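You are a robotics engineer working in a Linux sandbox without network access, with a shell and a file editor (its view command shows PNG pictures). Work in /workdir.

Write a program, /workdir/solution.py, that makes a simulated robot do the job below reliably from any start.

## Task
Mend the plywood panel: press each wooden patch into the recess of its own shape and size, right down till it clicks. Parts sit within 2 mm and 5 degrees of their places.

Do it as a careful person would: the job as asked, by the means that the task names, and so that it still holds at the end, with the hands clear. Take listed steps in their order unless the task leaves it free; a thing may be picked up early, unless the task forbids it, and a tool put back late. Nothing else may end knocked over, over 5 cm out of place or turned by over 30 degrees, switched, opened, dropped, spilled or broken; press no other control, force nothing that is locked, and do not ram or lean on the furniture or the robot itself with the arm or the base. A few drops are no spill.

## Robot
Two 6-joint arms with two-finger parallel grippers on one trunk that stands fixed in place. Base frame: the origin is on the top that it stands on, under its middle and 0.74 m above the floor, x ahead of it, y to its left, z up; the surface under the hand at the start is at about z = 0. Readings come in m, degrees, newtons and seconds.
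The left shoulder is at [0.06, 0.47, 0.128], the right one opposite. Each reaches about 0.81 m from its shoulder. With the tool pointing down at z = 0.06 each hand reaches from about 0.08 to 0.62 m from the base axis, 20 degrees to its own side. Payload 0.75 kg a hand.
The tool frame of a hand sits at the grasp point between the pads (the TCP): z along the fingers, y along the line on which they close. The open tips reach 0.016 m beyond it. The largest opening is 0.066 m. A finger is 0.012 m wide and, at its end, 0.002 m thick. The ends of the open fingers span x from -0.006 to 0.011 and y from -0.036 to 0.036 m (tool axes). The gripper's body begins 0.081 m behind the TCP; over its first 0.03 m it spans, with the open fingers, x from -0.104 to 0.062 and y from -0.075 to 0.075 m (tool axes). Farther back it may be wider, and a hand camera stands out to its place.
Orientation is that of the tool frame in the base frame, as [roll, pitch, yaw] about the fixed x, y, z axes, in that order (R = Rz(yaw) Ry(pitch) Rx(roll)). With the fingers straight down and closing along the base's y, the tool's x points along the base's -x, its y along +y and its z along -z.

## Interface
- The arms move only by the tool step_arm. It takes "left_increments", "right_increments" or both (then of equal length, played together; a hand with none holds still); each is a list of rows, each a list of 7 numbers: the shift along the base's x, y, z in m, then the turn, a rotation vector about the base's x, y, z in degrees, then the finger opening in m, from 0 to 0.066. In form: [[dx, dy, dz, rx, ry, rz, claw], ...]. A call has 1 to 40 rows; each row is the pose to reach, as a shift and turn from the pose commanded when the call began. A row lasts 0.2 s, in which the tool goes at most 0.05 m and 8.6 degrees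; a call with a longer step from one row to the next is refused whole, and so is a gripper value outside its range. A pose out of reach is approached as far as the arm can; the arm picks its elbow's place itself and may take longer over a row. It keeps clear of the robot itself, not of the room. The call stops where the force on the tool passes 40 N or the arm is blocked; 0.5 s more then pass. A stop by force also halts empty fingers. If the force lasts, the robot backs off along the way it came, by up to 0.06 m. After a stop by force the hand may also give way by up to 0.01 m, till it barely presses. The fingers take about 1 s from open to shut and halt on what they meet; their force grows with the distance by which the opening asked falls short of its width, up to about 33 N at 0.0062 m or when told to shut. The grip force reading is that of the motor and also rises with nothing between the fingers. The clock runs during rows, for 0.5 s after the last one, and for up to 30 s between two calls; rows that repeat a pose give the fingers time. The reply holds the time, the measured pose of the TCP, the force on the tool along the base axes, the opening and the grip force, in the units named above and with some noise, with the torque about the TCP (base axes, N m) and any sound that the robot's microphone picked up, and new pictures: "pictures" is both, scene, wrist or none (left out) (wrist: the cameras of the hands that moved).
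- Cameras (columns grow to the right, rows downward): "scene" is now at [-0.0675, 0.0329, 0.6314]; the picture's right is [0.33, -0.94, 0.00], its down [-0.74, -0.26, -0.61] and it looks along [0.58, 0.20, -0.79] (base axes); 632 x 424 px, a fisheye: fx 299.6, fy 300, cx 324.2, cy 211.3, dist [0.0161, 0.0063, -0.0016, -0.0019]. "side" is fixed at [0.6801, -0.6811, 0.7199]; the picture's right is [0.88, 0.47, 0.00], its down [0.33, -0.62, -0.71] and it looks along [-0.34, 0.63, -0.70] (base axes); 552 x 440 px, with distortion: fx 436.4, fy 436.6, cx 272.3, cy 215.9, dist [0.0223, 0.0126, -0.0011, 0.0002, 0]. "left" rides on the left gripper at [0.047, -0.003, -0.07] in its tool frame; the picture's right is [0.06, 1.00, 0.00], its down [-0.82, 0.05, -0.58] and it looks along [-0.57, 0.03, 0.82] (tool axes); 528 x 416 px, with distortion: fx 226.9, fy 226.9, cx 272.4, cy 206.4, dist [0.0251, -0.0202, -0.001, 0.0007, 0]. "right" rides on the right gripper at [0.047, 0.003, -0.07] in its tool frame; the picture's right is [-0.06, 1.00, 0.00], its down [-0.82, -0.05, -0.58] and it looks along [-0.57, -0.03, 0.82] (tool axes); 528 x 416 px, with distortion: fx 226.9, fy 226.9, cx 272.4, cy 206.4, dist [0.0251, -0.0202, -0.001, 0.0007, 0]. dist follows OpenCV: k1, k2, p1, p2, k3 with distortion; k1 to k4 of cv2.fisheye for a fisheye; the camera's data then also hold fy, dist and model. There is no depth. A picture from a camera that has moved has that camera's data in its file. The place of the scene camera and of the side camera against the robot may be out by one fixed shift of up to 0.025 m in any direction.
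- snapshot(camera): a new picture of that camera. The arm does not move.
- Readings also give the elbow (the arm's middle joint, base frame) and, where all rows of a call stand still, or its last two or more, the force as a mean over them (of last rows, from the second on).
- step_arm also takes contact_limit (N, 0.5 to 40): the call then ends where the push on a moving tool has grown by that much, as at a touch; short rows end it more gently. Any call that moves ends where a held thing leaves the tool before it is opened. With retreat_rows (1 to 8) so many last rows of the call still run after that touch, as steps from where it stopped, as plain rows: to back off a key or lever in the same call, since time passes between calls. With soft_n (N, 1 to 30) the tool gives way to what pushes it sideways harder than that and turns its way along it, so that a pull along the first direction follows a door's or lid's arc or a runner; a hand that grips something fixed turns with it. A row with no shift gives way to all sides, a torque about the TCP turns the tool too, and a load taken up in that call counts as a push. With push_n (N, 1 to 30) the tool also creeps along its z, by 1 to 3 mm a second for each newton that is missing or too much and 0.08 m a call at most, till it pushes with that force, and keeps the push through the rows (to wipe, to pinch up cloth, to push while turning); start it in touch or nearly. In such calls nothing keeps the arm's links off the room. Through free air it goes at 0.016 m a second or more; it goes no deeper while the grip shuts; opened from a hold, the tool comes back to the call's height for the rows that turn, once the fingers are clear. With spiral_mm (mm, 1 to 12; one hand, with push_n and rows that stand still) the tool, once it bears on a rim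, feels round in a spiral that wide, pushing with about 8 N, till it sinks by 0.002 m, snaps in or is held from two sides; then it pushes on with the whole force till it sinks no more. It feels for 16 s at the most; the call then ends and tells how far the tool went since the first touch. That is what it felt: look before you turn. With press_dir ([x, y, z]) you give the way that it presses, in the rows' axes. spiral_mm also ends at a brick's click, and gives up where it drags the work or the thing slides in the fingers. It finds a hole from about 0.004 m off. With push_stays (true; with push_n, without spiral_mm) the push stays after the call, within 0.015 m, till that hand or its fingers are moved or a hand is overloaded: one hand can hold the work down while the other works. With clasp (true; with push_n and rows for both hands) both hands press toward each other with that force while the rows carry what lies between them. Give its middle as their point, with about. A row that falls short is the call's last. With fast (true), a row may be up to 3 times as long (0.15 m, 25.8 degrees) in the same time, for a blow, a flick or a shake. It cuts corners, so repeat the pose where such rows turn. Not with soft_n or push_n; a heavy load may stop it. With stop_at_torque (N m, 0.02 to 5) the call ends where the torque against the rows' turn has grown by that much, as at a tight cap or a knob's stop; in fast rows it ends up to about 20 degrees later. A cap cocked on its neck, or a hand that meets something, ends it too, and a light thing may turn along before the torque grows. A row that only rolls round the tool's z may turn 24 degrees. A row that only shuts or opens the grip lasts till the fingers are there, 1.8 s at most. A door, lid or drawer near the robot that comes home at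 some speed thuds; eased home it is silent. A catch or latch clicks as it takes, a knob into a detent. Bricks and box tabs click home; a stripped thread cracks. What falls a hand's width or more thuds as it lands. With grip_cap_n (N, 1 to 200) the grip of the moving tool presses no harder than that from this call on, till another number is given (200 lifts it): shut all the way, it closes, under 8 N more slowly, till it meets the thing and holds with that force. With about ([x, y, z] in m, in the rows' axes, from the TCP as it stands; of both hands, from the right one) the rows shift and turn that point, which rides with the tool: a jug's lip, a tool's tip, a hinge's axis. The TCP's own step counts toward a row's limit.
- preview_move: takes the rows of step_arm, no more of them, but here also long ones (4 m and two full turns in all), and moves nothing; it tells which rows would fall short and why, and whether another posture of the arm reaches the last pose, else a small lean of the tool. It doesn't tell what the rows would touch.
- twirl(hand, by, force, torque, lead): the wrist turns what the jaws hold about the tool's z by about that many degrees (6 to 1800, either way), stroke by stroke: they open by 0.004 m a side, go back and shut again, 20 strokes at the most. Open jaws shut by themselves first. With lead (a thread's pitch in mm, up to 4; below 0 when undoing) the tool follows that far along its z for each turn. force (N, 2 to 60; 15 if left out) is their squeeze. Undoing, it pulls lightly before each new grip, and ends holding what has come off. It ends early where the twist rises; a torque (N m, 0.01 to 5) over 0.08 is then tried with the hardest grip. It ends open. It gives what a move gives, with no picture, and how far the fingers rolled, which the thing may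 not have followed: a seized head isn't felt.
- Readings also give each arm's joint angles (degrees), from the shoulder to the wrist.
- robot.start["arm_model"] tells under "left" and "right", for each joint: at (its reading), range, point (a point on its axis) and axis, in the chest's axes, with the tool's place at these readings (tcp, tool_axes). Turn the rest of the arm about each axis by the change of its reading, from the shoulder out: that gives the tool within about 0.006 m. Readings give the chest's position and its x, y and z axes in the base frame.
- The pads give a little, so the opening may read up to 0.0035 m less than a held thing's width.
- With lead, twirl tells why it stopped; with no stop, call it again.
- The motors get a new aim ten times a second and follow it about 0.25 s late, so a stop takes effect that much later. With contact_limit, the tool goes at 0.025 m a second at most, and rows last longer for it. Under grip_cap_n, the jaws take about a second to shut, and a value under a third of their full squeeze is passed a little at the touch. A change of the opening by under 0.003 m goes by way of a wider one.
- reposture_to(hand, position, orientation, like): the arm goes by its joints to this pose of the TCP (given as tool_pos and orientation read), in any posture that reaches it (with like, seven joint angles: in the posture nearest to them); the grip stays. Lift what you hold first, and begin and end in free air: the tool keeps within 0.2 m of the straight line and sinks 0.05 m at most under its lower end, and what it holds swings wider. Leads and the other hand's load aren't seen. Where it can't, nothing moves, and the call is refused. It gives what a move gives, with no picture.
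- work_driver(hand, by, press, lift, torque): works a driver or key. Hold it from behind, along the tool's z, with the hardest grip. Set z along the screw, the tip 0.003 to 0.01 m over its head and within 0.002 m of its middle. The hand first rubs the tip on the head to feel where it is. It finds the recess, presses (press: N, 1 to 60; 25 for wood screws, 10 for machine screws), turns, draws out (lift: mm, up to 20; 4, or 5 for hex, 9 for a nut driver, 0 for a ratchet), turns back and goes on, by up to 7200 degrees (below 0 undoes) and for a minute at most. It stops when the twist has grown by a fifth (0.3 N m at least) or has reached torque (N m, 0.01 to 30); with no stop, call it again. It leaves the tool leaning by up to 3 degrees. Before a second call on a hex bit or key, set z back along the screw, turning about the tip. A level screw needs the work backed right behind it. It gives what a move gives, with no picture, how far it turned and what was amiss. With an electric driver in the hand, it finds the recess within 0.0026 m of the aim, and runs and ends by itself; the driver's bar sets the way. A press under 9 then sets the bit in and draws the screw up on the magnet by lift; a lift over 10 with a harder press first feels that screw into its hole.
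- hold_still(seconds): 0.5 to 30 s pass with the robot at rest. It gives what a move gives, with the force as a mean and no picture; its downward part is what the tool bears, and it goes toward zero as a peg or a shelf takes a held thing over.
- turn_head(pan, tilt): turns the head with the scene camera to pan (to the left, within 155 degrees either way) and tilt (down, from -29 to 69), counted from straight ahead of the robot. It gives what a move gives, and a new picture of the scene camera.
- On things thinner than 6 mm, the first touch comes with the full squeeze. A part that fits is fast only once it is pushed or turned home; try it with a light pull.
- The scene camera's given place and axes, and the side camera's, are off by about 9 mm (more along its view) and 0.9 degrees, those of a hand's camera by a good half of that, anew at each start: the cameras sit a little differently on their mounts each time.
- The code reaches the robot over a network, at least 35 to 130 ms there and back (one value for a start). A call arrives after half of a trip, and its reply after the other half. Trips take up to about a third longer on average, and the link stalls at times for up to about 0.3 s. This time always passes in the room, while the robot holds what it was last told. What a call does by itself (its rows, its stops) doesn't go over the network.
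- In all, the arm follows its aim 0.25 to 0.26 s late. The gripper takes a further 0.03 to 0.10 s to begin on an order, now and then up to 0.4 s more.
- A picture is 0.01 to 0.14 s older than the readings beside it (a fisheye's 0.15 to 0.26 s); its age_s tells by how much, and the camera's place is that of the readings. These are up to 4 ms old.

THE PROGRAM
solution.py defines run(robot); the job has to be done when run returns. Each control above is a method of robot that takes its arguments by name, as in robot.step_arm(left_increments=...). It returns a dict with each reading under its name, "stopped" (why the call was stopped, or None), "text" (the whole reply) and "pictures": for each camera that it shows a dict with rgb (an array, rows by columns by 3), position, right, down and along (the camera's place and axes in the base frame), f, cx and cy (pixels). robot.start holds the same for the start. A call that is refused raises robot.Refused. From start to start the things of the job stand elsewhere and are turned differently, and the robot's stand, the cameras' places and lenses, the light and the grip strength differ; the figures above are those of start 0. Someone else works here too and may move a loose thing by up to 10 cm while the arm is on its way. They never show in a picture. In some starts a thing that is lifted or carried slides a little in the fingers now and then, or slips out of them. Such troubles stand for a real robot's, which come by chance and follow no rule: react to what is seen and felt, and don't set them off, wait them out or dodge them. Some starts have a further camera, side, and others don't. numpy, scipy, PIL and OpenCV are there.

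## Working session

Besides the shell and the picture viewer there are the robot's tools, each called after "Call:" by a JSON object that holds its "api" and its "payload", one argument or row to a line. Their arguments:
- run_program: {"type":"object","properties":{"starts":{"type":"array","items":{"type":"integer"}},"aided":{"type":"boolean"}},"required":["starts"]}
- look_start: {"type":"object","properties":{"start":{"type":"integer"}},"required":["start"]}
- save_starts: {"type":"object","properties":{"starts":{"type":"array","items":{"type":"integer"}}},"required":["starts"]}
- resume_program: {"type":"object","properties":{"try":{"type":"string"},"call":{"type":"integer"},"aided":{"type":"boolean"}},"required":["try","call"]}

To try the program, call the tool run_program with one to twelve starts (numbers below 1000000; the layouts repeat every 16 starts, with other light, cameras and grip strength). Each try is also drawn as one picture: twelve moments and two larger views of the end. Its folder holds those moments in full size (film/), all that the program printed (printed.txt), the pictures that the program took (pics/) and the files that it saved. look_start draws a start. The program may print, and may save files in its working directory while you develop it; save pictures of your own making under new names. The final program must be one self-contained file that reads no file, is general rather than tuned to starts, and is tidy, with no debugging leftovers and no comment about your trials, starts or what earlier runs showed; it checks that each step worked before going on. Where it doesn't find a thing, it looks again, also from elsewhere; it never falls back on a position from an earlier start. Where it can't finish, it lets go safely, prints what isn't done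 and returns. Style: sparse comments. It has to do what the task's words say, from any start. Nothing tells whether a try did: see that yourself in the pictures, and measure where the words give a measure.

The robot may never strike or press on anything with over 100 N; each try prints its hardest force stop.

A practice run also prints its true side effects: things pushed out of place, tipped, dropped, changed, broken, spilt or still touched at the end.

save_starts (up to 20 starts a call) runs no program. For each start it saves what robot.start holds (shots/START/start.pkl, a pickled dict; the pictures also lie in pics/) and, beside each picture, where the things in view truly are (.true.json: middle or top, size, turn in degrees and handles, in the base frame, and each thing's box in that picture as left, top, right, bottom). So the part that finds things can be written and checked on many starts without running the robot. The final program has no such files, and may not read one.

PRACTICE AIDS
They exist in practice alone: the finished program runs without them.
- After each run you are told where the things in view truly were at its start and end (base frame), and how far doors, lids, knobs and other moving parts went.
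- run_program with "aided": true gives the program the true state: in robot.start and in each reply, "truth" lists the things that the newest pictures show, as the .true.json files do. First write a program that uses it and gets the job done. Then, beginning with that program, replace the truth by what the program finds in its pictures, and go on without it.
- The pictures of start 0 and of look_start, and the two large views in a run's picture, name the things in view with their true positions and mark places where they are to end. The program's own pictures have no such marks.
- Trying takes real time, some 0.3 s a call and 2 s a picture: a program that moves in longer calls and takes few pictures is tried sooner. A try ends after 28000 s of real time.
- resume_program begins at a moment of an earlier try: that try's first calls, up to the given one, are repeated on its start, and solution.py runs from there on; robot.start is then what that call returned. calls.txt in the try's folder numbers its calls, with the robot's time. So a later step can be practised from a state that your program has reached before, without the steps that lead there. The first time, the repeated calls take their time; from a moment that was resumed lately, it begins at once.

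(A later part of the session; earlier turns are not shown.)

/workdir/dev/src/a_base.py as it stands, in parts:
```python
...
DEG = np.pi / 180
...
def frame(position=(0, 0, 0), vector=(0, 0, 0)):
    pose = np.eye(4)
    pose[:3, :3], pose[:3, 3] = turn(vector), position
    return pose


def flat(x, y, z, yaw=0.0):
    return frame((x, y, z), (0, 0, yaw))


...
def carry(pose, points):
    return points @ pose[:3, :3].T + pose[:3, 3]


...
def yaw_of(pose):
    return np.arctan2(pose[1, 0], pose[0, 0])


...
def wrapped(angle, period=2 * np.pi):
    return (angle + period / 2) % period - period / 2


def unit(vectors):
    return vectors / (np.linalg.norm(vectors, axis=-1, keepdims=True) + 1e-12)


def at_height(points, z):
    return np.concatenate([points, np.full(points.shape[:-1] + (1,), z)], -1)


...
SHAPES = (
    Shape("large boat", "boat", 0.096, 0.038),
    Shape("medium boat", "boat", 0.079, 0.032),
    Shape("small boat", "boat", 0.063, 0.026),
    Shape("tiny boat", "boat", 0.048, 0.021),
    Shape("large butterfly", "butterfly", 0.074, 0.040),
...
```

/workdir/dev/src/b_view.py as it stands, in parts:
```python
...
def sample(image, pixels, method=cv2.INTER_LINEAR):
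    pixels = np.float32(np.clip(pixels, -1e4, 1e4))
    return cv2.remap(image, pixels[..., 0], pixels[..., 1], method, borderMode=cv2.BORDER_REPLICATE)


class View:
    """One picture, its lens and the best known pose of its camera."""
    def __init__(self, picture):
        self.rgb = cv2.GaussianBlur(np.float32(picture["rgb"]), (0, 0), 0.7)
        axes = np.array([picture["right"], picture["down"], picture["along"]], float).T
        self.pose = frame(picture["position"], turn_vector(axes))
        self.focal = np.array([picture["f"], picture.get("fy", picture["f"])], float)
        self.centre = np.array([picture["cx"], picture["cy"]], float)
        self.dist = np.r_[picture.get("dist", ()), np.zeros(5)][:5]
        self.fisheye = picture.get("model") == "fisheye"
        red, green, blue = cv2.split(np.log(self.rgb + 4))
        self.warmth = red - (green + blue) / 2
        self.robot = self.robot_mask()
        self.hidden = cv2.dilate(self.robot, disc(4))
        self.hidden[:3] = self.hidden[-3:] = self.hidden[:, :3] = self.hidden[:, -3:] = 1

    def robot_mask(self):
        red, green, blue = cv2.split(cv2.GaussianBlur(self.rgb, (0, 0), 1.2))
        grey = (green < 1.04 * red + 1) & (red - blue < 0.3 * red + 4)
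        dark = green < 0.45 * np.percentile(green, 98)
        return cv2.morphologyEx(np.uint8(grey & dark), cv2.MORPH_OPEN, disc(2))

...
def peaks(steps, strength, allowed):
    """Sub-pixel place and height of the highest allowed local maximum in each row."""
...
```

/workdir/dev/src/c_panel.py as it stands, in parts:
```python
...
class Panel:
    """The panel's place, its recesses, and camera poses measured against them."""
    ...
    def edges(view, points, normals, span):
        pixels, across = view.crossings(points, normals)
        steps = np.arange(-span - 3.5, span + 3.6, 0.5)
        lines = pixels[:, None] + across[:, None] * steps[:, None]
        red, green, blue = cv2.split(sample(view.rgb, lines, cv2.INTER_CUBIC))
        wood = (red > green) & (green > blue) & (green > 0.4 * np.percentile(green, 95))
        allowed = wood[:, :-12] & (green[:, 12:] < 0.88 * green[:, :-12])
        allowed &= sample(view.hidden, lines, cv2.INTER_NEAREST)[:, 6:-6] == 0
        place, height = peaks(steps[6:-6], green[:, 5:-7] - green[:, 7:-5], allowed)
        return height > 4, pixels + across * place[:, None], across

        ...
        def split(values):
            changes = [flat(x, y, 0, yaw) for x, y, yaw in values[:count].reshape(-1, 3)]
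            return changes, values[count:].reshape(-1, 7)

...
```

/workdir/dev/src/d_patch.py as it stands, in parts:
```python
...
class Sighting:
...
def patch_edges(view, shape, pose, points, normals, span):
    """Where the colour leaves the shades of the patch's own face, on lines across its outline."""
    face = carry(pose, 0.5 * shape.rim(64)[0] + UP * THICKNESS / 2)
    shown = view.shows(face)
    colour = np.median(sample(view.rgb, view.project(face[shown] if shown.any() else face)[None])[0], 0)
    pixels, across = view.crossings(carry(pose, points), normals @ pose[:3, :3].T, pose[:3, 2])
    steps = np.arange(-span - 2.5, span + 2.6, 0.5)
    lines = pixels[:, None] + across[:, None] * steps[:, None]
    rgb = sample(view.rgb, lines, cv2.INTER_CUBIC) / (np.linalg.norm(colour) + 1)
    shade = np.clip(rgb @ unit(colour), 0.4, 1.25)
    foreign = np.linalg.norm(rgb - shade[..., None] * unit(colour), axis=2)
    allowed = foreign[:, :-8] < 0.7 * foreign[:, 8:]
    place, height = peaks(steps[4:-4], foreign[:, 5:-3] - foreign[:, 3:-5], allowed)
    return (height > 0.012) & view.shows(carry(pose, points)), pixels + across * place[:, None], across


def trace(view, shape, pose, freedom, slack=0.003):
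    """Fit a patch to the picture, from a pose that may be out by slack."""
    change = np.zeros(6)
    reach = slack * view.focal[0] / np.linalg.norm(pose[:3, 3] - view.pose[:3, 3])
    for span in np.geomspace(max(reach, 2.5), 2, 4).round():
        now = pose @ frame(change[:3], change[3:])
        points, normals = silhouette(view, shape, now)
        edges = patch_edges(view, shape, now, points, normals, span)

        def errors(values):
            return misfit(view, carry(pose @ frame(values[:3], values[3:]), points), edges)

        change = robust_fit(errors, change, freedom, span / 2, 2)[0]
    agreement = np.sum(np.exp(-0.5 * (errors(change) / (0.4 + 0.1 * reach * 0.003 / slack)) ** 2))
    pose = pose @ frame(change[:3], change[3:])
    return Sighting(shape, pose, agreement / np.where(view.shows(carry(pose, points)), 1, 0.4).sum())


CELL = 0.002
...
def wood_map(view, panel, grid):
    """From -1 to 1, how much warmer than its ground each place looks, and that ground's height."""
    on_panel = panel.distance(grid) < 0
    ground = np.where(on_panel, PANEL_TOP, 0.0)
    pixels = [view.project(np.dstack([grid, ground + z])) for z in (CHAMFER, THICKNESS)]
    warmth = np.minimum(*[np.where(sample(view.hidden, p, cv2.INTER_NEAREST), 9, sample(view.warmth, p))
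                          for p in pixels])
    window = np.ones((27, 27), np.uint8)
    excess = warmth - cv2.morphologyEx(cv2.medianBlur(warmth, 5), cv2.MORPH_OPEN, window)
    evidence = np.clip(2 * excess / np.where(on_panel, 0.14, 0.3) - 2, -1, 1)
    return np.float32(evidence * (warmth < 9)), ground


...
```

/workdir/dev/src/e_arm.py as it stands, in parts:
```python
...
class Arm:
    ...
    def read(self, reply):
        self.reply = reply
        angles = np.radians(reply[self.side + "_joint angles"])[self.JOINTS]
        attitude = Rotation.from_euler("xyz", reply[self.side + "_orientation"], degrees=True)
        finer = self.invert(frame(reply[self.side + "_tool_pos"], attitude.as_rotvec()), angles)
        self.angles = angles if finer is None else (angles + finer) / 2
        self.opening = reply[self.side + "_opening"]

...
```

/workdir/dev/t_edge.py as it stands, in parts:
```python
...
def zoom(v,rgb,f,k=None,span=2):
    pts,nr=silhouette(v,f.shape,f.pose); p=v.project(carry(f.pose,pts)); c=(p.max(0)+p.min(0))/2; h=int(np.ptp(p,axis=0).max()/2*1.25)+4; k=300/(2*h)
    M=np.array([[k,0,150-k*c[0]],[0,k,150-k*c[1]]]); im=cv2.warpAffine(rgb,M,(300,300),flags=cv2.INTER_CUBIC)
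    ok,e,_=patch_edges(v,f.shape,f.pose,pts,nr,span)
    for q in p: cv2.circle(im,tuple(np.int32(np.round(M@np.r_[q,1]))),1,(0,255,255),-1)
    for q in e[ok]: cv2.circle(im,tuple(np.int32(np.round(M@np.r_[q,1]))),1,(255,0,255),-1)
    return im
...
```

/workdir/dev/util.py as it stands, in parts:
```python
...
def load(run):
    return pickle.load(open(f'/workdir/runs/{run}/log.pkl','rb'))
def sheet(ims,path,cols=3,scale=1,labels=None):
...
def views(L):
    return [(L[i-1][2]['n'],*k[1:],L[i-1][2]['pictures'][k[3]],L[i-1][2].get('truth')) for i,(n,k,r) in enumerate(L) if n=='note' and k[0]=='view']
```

View /workdir/pics/a1.png

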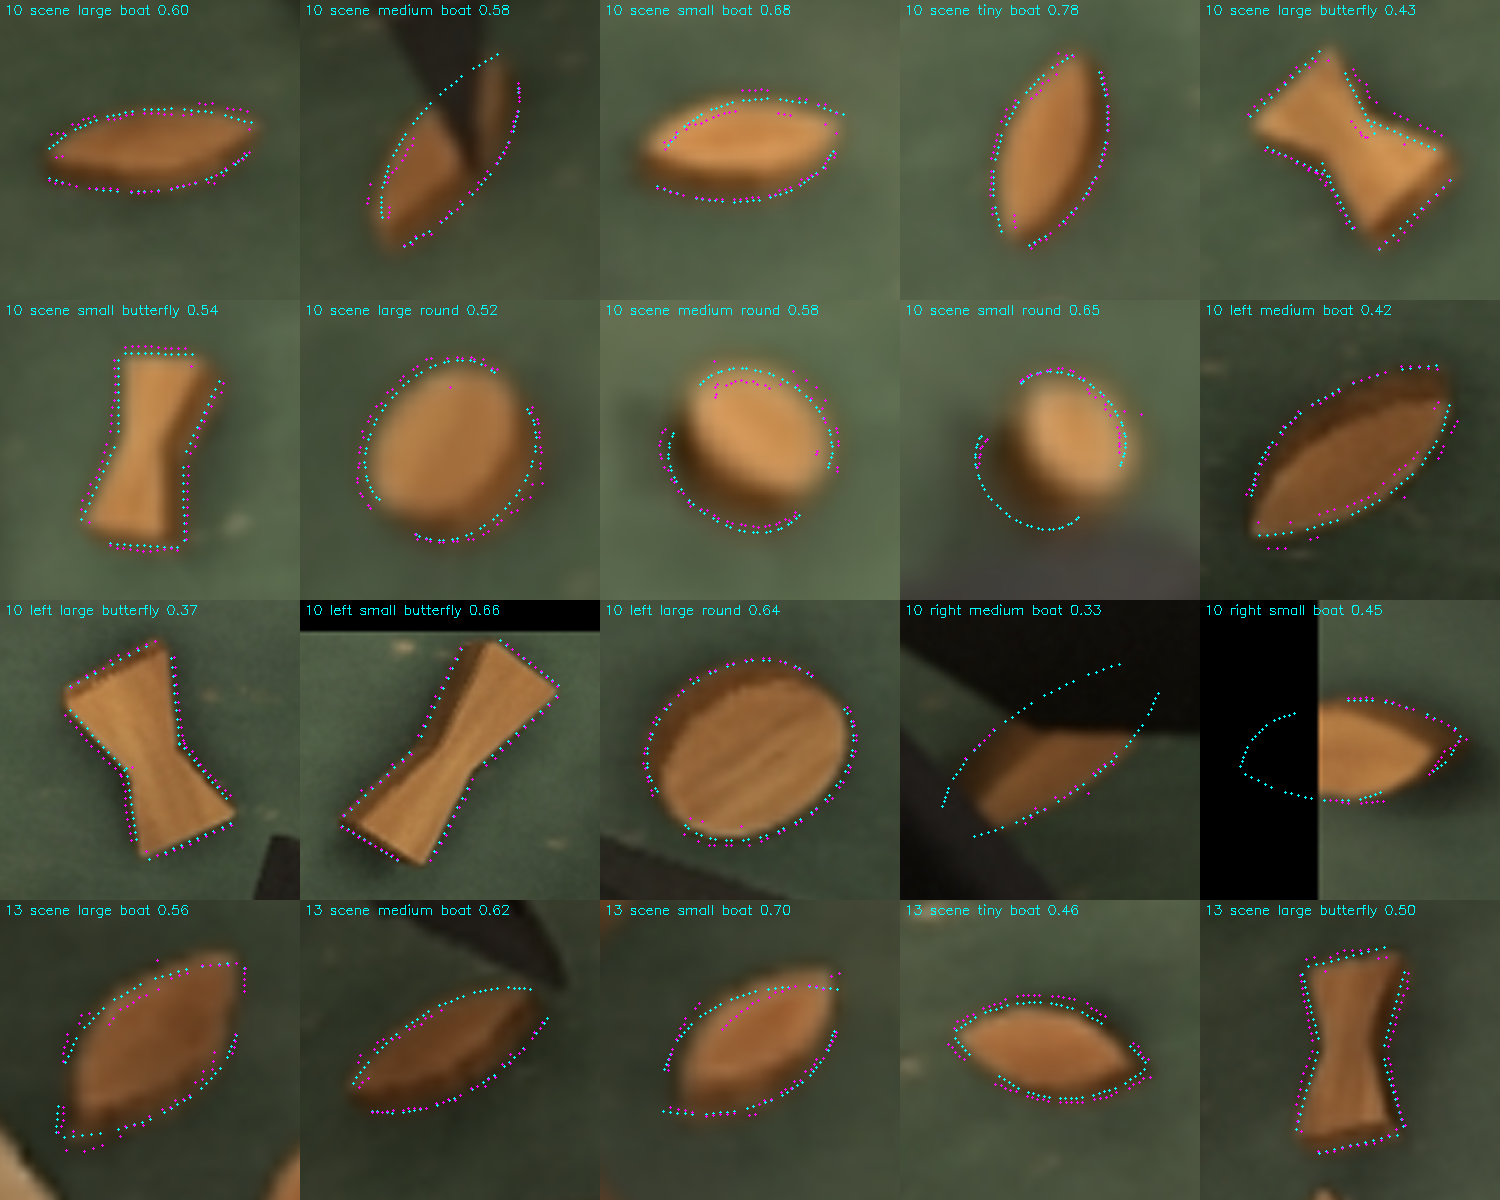

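```bash
cd /workdir/dev; python3 - <<'E'
p='/workdir/dev/src/d_patch.py'; s=open(p).read()
s=s.replace('''    steps = np.arange(-span - 2.5, span + 2.6, 0.5)
    lines = pixels[:, None] + across[:, None] * steps[:, None]
    rgb = sample(view.rgb, lines, cv2.INTER_CUBIC) / (np.linalg.norm(colour) + 1)
    shade = np.clip(rgb @ unit(colour), 0.4, 1.25)
    foreign = np.linalg.norm(rgb - shade[..., None] * unit(colour), axis=2)
    allowed = foreign[:, :-8] < 0.7 * foreign[:, 8:]
    place, height = peaks(steps[4:-4], foreign[:, 5:-3] - foreign[:, 3:-5], allowed)
    return (height > 0.012) &''','''    steps = np.arange(-span - 3.5, span + 3.6, 0.5)
    lines = pixels[:, None] + across[:, None] * steps[:, None]
    rgb = sample(view.soft, lines, cv2.INTER_CUBIC) / (np.linalg.norm(colour) + 1)
    shade = np.clip(rgb @ unit(colour), 0.35, 1.25)
    foreign = np.linalg.norm(rgb - shade[..., None] * unit(colour), axis=2)
    allowed = foreign[:, :-12] < 0.7 * foreign[:, 12:]
    place, height = peaks(steps[6:-6], foreign[:, 9:-3] - foreign[:, 3:-9], allowed)
    return (height > 0.03) &''')
s=s.replace('''    evidence = np.clip(2 * excess / np.where(on_panel, 0.14, 0.3) - 2, -1, 1)
    return np.float32(evidence * (warmth < 9)), ground
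''','''    evidence = np.float32(np.clip(2 * excess / np.where(on_panel, 0.14, 0.3) - 2, -1, 1) * (warmth < 9))
    for shape, recess in panel.recesses.items():
        corners = carry(recess, at_height(shape.corners(), 0.0))[:, :2]
        cv2.fillPoly(evidence, [np.int32(np.round((corners - grid[0, 0]) / CELL))], 0)
    return evidence, ground
''')
s=s.replace("    pose = pose @ frame(change[:3], change[3:])\n    return","    trace.res = errors(change)\n    pose = pose @ frame(change[:3], change[3:])\n    return")
open(p,'w').write(s)
p='/workdir/dev/src/b_view.py'; s=open(p).read()
s=s.replace('''        red, green, blue = cv2.split(np.log(self.rgb + 4))''','''        self.soft = cv2.GaussianBlur(self.rgb, (0, 0), 1.2)
        red, green, blue = cv2.split(np.log(self.rgb + 4))''').replace("cv2.split(cv2.GaussianBlur(self.rgb, (0, 0), 1.2))","cv2.split(self.soft)")
open(p,'w').write(s)
E
sed -i 's/{f.support:.2f}.)$/{f.support:.2f} {np.median(trace.res):.2f}'"'"')/' t_edge.py; python3 t_edge.py 10 13; python3 t_patch.py $(seq 0 15) | cut -c1-150;  python3 t_edge.py 10 13
```

```text
0 s 0.7s |      -       |      -       |  1.6  79  65 |  1.2  94  76 |  1.8  81  71 |  1.2  76  72 |  1.4  90  75 |      -       |  1.6  92  67
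0 l 0.5s |      -       |  0.9  85  71 |      -       |      -       |  0.7  67  68 |      -       |  0.4  61  87 |      -       |!633.7  48  55
0 r 0.2s |      -       |      -       |      -       |      -       |      -       |      -       |      -       |      -       |  1.4  74  54
1 s 0.9s |  2.7  86  72 |  1.3  87  74 |  0.8  85  73 |  0.9  96  77 |  0.8  63  73 |  1.3  57  68 |  0.9  95  73 |  2.3  93  73 |  0.7  95  70
1 l 0.4s |      -       |  2.1  76  77 |      -       |      -       |  0.3  62  83 |  0.9  79  80 |      -       |      -       |!725.4  42  56
1 r 0.1s |      -       |      -       |  0.6  70  85 |      -       |      -       |      -       |      -       |      -       |      -      
2 s 0.8s |  1.4  91  75 |  1.5  94  73 |  0.4  95  73 |  1.1  90  76 |  1.0  75  72 |  1.5  82  72 |  0.8  94  78 |  1.1  91  70 |  0.9  86  66
2 l 0.4s |      -       |  1.1  84  74 |      -       |      -       |  1.0  80  75 |      -       |  0.3  87  79 |      -       |      -      
2 r 0.2s |      -       |      -       |  0.1  86  82 |      -       |      -       |      -       |      -       |      -       |  0.0  86  79
3 s 0.9s |  1.3  95  73 |  1.2  80  62 |  0.6  88  76 |  0.7  94  76 |  1.0  63  71 |  0.9  73  75 |  0.8  93  78 |  1.6  93  70 |  0.7  88  66
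3 l 0.4s |      -       |  0.8  94  82 |      -       |      -       |  0.6  59  76 |      -       |  0.1  93  87 |      -       |!682.8  41  57
3 r 0.2s |      -       |      -       |  1.8  66  87 |      -       |      -       |      -       |      -       |      -       |      -      
4 s 1.1s |  2.8  72  70 |  2.0  82  68 |  1.9  71  72 |  0.9  69  78 |  1.6  74  71 |  2.0  63  75 |  1.8  88  72 |  1.7  94  75 |  1.7  85  71
4 l 0.6s |      -       |  0.4  82  80 |      -       |!226.5  45  62 |  1.4  41  75 |      -       |      -       |      -       |      -      
4 r 0.2s |      -       |      -       |  0.4  50  85 |      -       |      -       |      -       |      -       |      -       |      -      
5 s 1.0s |  2.1  75  55 |  1.8  93  75 |  1.4  93  76 |  0.5  96  79 |  0.7  80  75 |  0.5  65  73 |  1.0  94  78 |  1.3  93  73 |  0.8  90  64
5 l 0.3s |      -       |      -       |      -       |      -       |  0.7  71  79 |      -       |  0.1  93  87 |      -       |      -      
5 r 0.2s |      -       |      -       |  0.2  67  88 |      -       |      -       |      -       |      -       |      -       |      -      
6 s 0.9s |  3.3  81  72 |      -       |  2.4  92  69 |  0.6  94  81 |  0.9  82  75 |  1.0  63  73 |  2.9  75  61 |  1.5  88  68 |  0.8  89  65
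6 l 0.4s |      -       |  1.2  91  84 |      -       |!172.2  52  58 |  0.2  71  82 |      -       |      -       |      -       |!689.6  48  57
6 r 0.4s |      -       |      -       |      -       |      -       |      -       |      -       |      -       |      -       |      -      
7 s 0.9s |  1.7  91  74 |      -       |  1.8  94  75 |  1.4  93  77 |  0.4  77  76 |      -       |  1.4  91  79 |  1.9  94  70 |!265.6  51  55
7 l 0.6s |      -       |  1.5  89  81 |      -       |      -       |  1.3  50  80 |      -       |  0.9  44  58 |      -       |!758.8  42  58
7 r 0.2s |      -       |      -       |  2.8  74  85 |      -       |      -       |      -       |      -       |      -       |      -      
8 s 0.9s |  1.9  91  78 |  1.4  94  70 |  1.2  86  74 |  1.1  90  79 |  1.0  78  72 |  1.9  74  73 |  1.1  91  77 |  0.6  92  69 |  0.9  87  71
8 l 0.3s |      -       |      -       |      -       |      -       |      -       |      -       |  0.7  72  85 |      -       |!739.1  40  57
8 r 0.3s |  2.2  70  81 |      -       |      -       |      -       |      -       |      -       |      -       |      -       |      -      
9 s 0.9s |  1.6  73  68 |  1.9  87  68 |  1.3  94  73 |  1.1  94  78 |  0.9  73  75 |  1.3  77  76 |  1.6  92  78 |  1.1  95  71 |  1.4  90  70
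9 l 0.5s |      -       |  0.8  84  75 |      -       |      -       |  1.7  54  82 |  0.9  68  84 |  0.2  92  87 |      -       |!708.2  44  56
9 r 0.3s |      -       |      -       |  0.6  75  81 |      -       |      -       |      -       |      -       |      -       |      -      
10 s 1.1s |  1.8  92  68 |  2.7  81  63 |  1.0  93  70 |  0.5  93  81 |  1.5  57  66 |  0.8  74  71 |  0.8  91  73 |  0.5  93  74 |  0.4  69  51
10 l 0.5s |      -       |  0.9  74  74 |      -       |!321.3  41  60 |      -       |  1.0  79  80 |  1.1  80  83 |      -       |!864.5  42  56
10 r 0.2s |      -       |      -       |      -       |!641.6  44  59 |      -       |      -       |      -       |      -       |      -      
11 s 0.9s |  4.8  75  68 |  1.0  88  69 |  1.2  82  73 |  0.5  91  75 |  1.6  66  67 |  1.7  71  68 |  1.3  89  73 |  2.0  96  73 |  1.6  78  76
11 l 0.7s |      -       |      -       |!679.0  57  63 |  0.9  67  83 |  2.0  44  74 |  1.5  43  77 |      -       |!782.6  43  56 |!393.8  40  56
11 r 0.1s |      -       |      -       |      -       |      -       |      -       |      -       |      -       |      -       |      -      
12 s 0.9s |  2.1  89  77 |  1.4  93  73 |  1.0  85  76 |  0.9  94  81 |  0.6  52  66 |  0.5  59  68 |  0.9  92  77 |  1.5  92  72 |  0.1  83  71
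12 l 0.8s |      -       |  0.3  87  81 |      -       |!211.2  48  47 |  0.9  51  80 |  1.0  93  81 |  0.6  90  85 |      -       |!648.7  44  55
12 r 0.2s |      -       |      -       |  0.2  91  84 |      -       |      -       |      -       |      -       |      -       |      -      
13 s 1.0s |  3.0  84  70 |  2.4  85  64 |  1.3  81  70 |  1.4  67  77 |  1.2  69  73 |  0.6  71  72 |  1.5  79  76 |  1.4  91  77 |  0.8  92  64
13 l 0.5s |      -       |      -       |      -       |      -       |  1.1  47  59 |  0.5  60  81 |  0.7  77  77 |      -       |      -      
13 r 0.5s |      -       |      -       |  0.6  65  79 |      -       |      -       |      -       |      -       |  0.5  69  86 |  0.5  65  51
14 s 1.2s |  1.4  90  74 |  1.8  92  72 |  1.0  61  74 |  1.0  86  67 |  0.9  52  65 |  1.6  73  65 |  1.4  88  72 |  1.3  83  78 |  0.5  92  69
14 l 0.8s |      -       |  3.2  59  74 |!611.9  40  53 |!207.9  48  63 |      -       |      -       |      -       |      -       |!625.1  44  55
14 r 0.2s |      -       |      -       |  1.4  53  85 |      -       |      -       |      -       |      -       |      -       |      -      
15 s 1.2s |  1.6  94  74 |  2.2  75  50 |  2.3  96  70 |  0.5  96  78 |  0.6  75  74 |  0.5  65  72 |  1.5  90  76 |  1.7  89  66 |  1.1  92  59
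15 l 0.4s |      -       |  1.1  92  81 |      -       |      -       |  0.2  46  81 |      -       |  0.6  85  80 |      -       |!643.4  43  58
15 r 0.3s |      -       |      -       |  0.7  89  82 |      -       |      -       |      -       |  0.7  79  46 |  0.5  83  74 |  0.5  90  77
```

View /workdir/pics/a1.png

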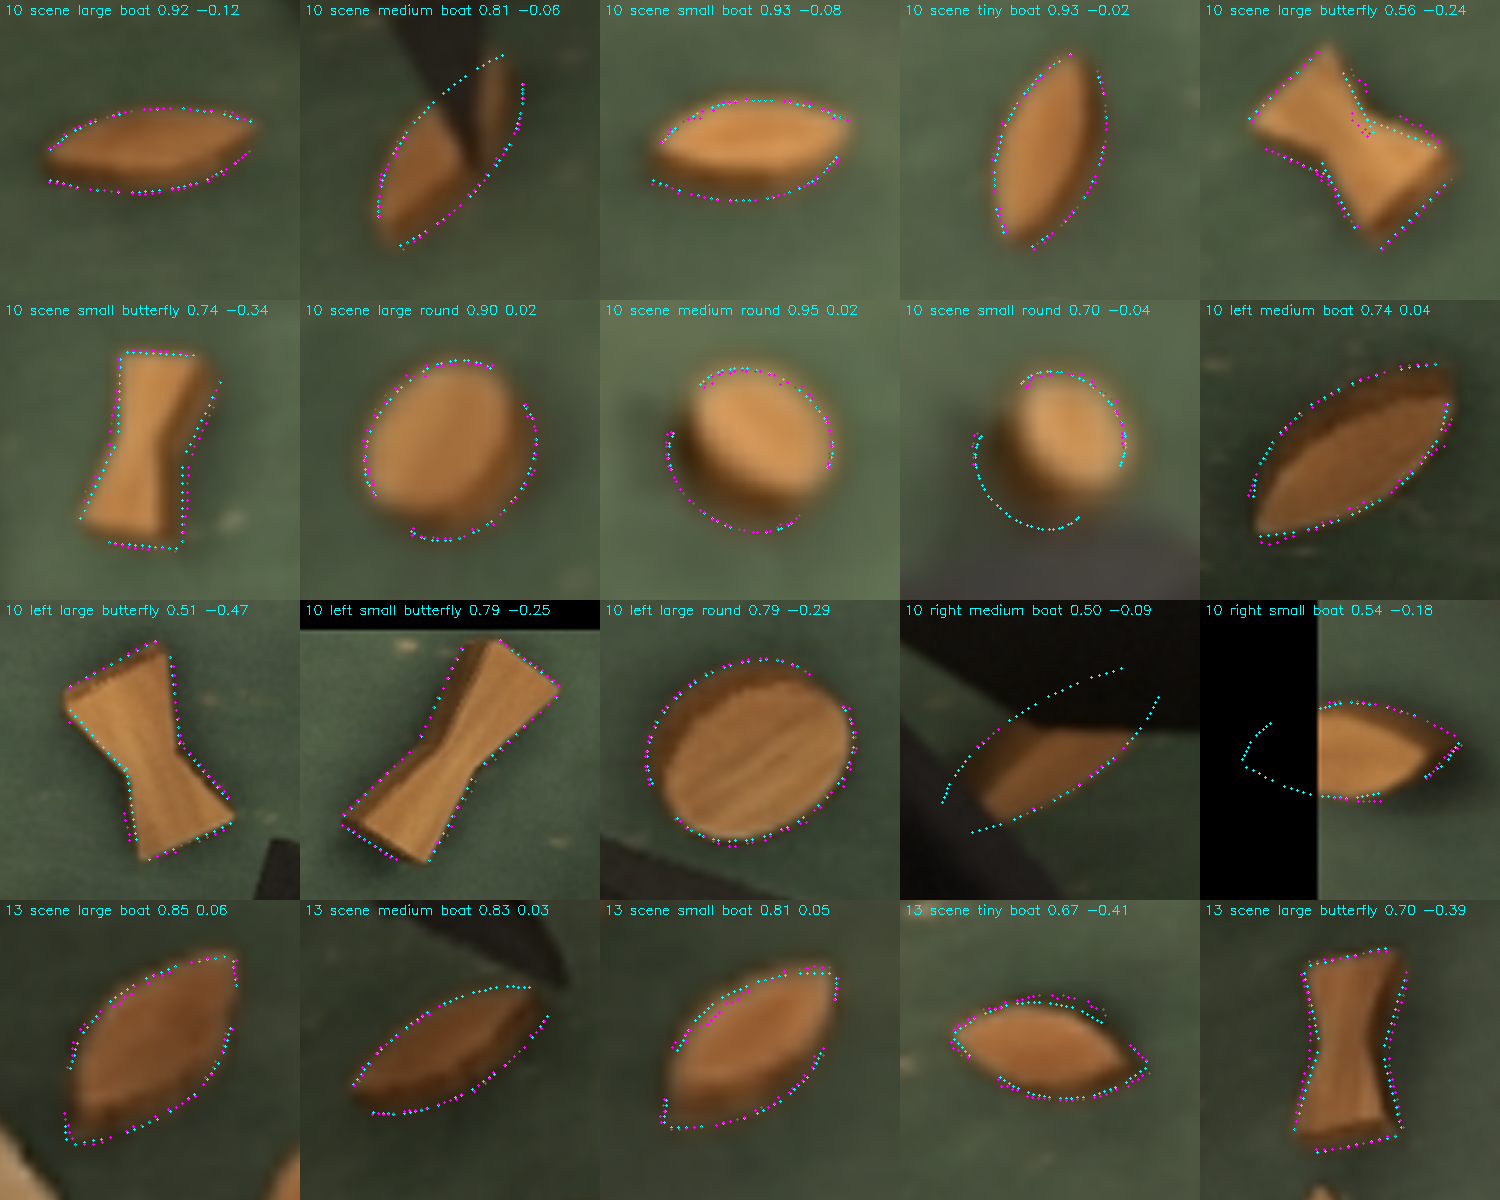

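```bash
cd /workdir/dev; cat > t_close.py <<'E'
from t_edge import *
L=load('006_start0'); V=views(L); cal=[k for n,k,r in L if n=='note' and k[0]=='cal'][0]; W=cal[4]
S={s.name:s for s in SHAPES}; P=Panel(cal[2]); P.recesses={S[n]:p for n,p in cal[3].items()}
ims=[];lab=[]
for n,tag,name,side,cam,tip,op,pic,T in V:
    v=View(pic); v.pose=cam; sh=S[name]; tt=[t for t in T if t['name']==name+' patch']
    if not tt: continue
    tt=tt[0]; z=np.mean(tt['foot_top_z'])
    pose=W@flat(*tt['centre'][:2],z,tt['yaw']*DEG)
    f=trace(v,sh,pose,LYING,.003); r=np.median(trace.res); g=trace(v,sh,pose,TILTED,.003)
    h=np.linalg.inv(tip@frame(vector=(0,np.pi,0))); a=h@f.pose; b=h@g.pose
    print(n,tag,name,f'{f.support:.2f} {r:.2f}',a[:3,3]*1e3,round(wrapped(yaw_of(a),np.pi)/DEG,1),f'| {g.support:.2f}',b[:3,3]*1e3,b[:2,2]/DEG,round(wrapped(yaw_of(b),np.pi)/DEG,1))
    if tag in('hover','low','held','seated'): ims.append(zoom(v,pic['rgb'],f,span=4)); lab.append(f'{n} {tag} {f.support:.2f}')
sheet(ims[:30],'a1.png',6,1,lab)
E
python3 t_close.py
```

```text
35 hover small boat 0.07 -0.03 [  0.07  -0.68 -77.36] -3.6 | 0.05 [  0.04  -0.64 -77.03] [-0.79  0.48] -3.1
37 low small boat 0.36 -0.03 [ -0.87  -0.94 -18.41] -2.1 | 0.42 [ -1.12  -0.56 -16.71] [-0.85 -2.57] -0.4
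41 down small boat 0.24 -0.47 [-0.08  0.38  1.76] -0.4 | 0.10 [0.3  0.45 1.34] [-0.26 -0.39] -1.0
43 grip small boat 0.74 0.01 [-0.37 -0.19  0.49] -0.4 | 0.77 [-0.87 -0.07  0.23] [-3.39 -3.  ] 0.1
45 held small boat 0.68 0.14 [-0.11 -0.08  0.23] 0.1 | 0.70 [-0.55  0.05  0.01] [-2.51 -2.78] 0.8
47 held small boat 0.69 0.15 [-0.43 -0.11 -0.04] 0.1 | 0.66 [-0.97 -0.1  -0.61] [-5.04  0.82] -0.3
55 held small boat 0.62 -0.30 [-1.58 -0.46  1.3 ] 1.2 | 0.74 [-2.67 -0.34  1.87] [-3.32 -2.05] 0.5
57 in small boat 0.70 -0.16 [-1.47 -0.44  1.42] 0.7 | 0.78 [-2.13 -0.28  1.82] [-1.27 -3.68] 0.8
59 in small boat 0.73 -0.06 [-1.64 -0.11  1.34] -0.4 | 0.79 [-0.9  -0.37 -0.03] [-4.55  5.16] -0.7
66 in small boat 0.72 -0.12 [-2.23 -0.15  2.68] -0.4 | 0.78 [-2.74  0.11  2.39] [-2.93 -4.44] -0.1
69 in small boat 0.77 -0.03 [-0.78  2.3   2.48] -0.2 | 0.89 [-1.64  2.54  2.22] [-4.3  -5.06] 0.1
71 seated small boat 0.86 -0.32 [ -2.32  -3.87 -30.72] -0.5 | 0.94 [ -2.65  -3.75 -29.59] [-1.41 -1.29] -0.4
75 closed small boat 0.49 -0.24 [ -1.78  -0.26 -14.39] -1.1 | 0.55 [ -2.01   0.06 -12.59] [-1.97 -3.32] 0.4
83 seated small boat 0.85 -0.40 [  5.23  -6.86 -24.71] -1.0 | 0.93 [  4.82  -6.7  -23.91] [-2.85 -0.88] -0.4
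85 hover small round 0.93 -0.13 [  3.26  -4.17 -60.94] -74.0 | 0.98 [  2.08  -4.16 -57.11] [-5.72 -0.21] -75.6
87 low small round 0.94 0.09 [  7.56   1.09 -17.93] -70.7 | 0.98 [  6.89   1.01 -16.83] [-6.37 -1.19] -74.9
91 down small round 0.72 0.05 [0.91 0.63 0.83] -77.2 | 0.72 [0.86 0.9  0.94] [-0.82 -4.11] -76.4
93 grip small round 0.70 -0.11 [0.18 0.   1.14] -75.5 | 0.78 [ 0.32 -0.03  1.49] [-9.45 -0.28] -74.2
95 held small round 0.88 0.35 [ 2.    0.11 -1.27] -76.8 | 0.96 [ 0.53 -0.03  1.17] [-10.27  -0.11] -74.1
97 held small round 0.54 0.05 [ 0.49 -0.07  0.34] -72.9 | 0.61 [ 1.22 -0.01 -0.5 ] [-4.73 -0.87] -74.2
101 held small round 0.58 -0.87 [-1.95 -0.14  3.1 ] -86.4 | 0.75 [-2.37 -0.34  4.26] [4.99 3.29] -76.7
103 in small round 0.71 0.13 [ 1.28 -0.2  -0.06] -76.0 | 0.76 [ 1.82 -0.21 -0.94] [0.58 0.92] -75.6
105 in small round 0.72 0.08 [ 1.28 -0.17 -0.08] -79.3 | 0.76 [ 1.25 -0.27  0.01] [-4.37  0.97] -76.5
107 in small round 0.71 -0.01 [-0.36  0.36 -0.66] -74.7 | 0.80 [ 0.77  0.71 -1.93] [19.12  0.88] -72.3
109 seated small round 0.78 -0.16 [ -4.22   0.14 -42.76] -76.4 | 0.93 [ -6.65  -0.06 -34.83] [-9.96 -3.1 ] -74.8
113 closed small round 0.33 -0.24 [ -0.31   1.37 -13.7 ] -74.9 | 0.37 [-2.41  0.74 -4.02] [9.95 5.42] -74.4
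121 seated small round 0.79 -0.09 [ 6.2  -2.29 -0.84] -74.9 | 0.83 [ 5.96 -2.01 -0.33] [-8.16 -4.17] -75.6
124 hover small butterfly 0.57 -0.86 [ -0.56  -4.66 -77.56] -0.3 | 0.85 [ -0.96  -4.52 -74.34] [ 6.92 -3.32] -0.9
126 low small butterfly 0.78 -0.51 [  3.58   1.7  -20.27] 0.2 | 0.90 [  3.34   1.71 -19.27] [3.11 0.06] 0.2
129 down small butterfly 0.81 -0.41 [1.19 0.22 0.67] -0.2 | 0.90 [1.   0.24 1.27] [ 2.66 -0.24] -0.2
131 grip small butterfly 0.74 0.02 [ 1.29 -0.2   0.86] -0.3 | 0.80 [ 1.15 -0.18  1.39] [ 2.1  -0.18] -0.2
133 held small butterfly 0.83 0.10 [ 1.4  -0.22  0.71] -0.4 | 0.85 [ 1.34 -0.18  0.94] [1.11 0.19] -0.5
135 held small butterfly 0.54 0.12 [ 0.85 -0.23  1.04] -0.6 | 0.59 [ 1.03 -0.02  1.38] [ 1.96 -0.24] -1.0
137 held small butterfly 0.81 0.06 [ 1.23 -0.3   0.72] -0.8 | 0.83 [ 1.16 -0.26  1.01] [ 1.45 -0.33] -1.0
141 down small butterfly 0.83 -0.44 [ 0.39  0.89 -1.92] 1.1 | 0.91 [ 0.23  0.91 -1.34] [2.58 0.24] 1.0
144 hover large round 0.86 -0.33 [  1.29   1.52 -78.23] -31.8 | 0.94 [  0.62   1.46 -76.19] [-3.45  0.59] -39.3
146 low large round 0.94 0.08 [  2.24   3.77 -21.64] -38.5 | 0.95 [  2.34   3.77 -21.66] [1.62 0.74] -38.1
150 down large round 0.96 0.08 [ 2.94 -0.04 -0.74] -38.4 | 0.96 [ 2.99 -0.03 -0.7 ] [ 1.19 -0.07] -38.4
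152 grip large round 0.88 0.17 [ 2.88 -0.16 -0.99] -38.1 | 0.90 [ 3.   -0.22 -1.08] [ 0.73 -0.78] -38.6
154 held large round 0.89 0.18 [ 2.95 -0.2  -1.06] -38.7 | 0.89 [ 3.07 -0.23 -1.25] [-0.06 -1.21] -37.9
156 held large round 0.56 0.04 [ 2.16 -0.17 -0.38] -39.5 | 0.59 [ 2.5  -0.05 -0.91] [-0.89  2.98] -40.3
158 held large round 0.72 0.12 [ 2.42 -0.06 -0.54] -35.0 | 0.72 [ 2.64 -0.06 -1.  ] [-0.51  1.47] -35.7
162 down large round 0.95 0.14 [ 3.1  -0.16 -0.38] -37.0 | 0.96 [ 3.17 -0.17 -0.35] [ 0.98 -0.03] -38.1
165 hover medium boat 0.94 0.11 [  7.21  -0.26 -84.4 ] 72.1 | 0.95 [  7.59  -0.56 -85.94] [32.42 -0.57] 72.8
175 low medium boat 0.77 0.13 [-12.03  -0.45 -13.68] 72.6 | 0.75 [-12.14  -0.9  -13.76] [34.12 -1.63] 73.6
177 low medium boat 0.81 0.16 [-30.68  -0.48 -15.97] 72.6 | 0.83 [-30.67  -0.46 -16.04] [36.24 -0.62] 72.6
179 low medium boat 0.27 -0.23 [ 23.8  -13.72 -11.18] 71.2 | 0.42 [ 21.22 -17.91  -7.92] [28.66  3.86] 76.8
181 low medium boat 0.40 0.10 [ 46.98 -33.69 -33.85] 70.9 | 0.39 [ 47.87 -32.9  -34.92] [36.29 -1.45] 70.5
183 hover medium boat 0.60 0.06 [ 35.5  -37.86 -61.43] 70.9 | 0.62 [ 36.56 -39.22 -63.62] [32.27 -1.39] 73.4
```

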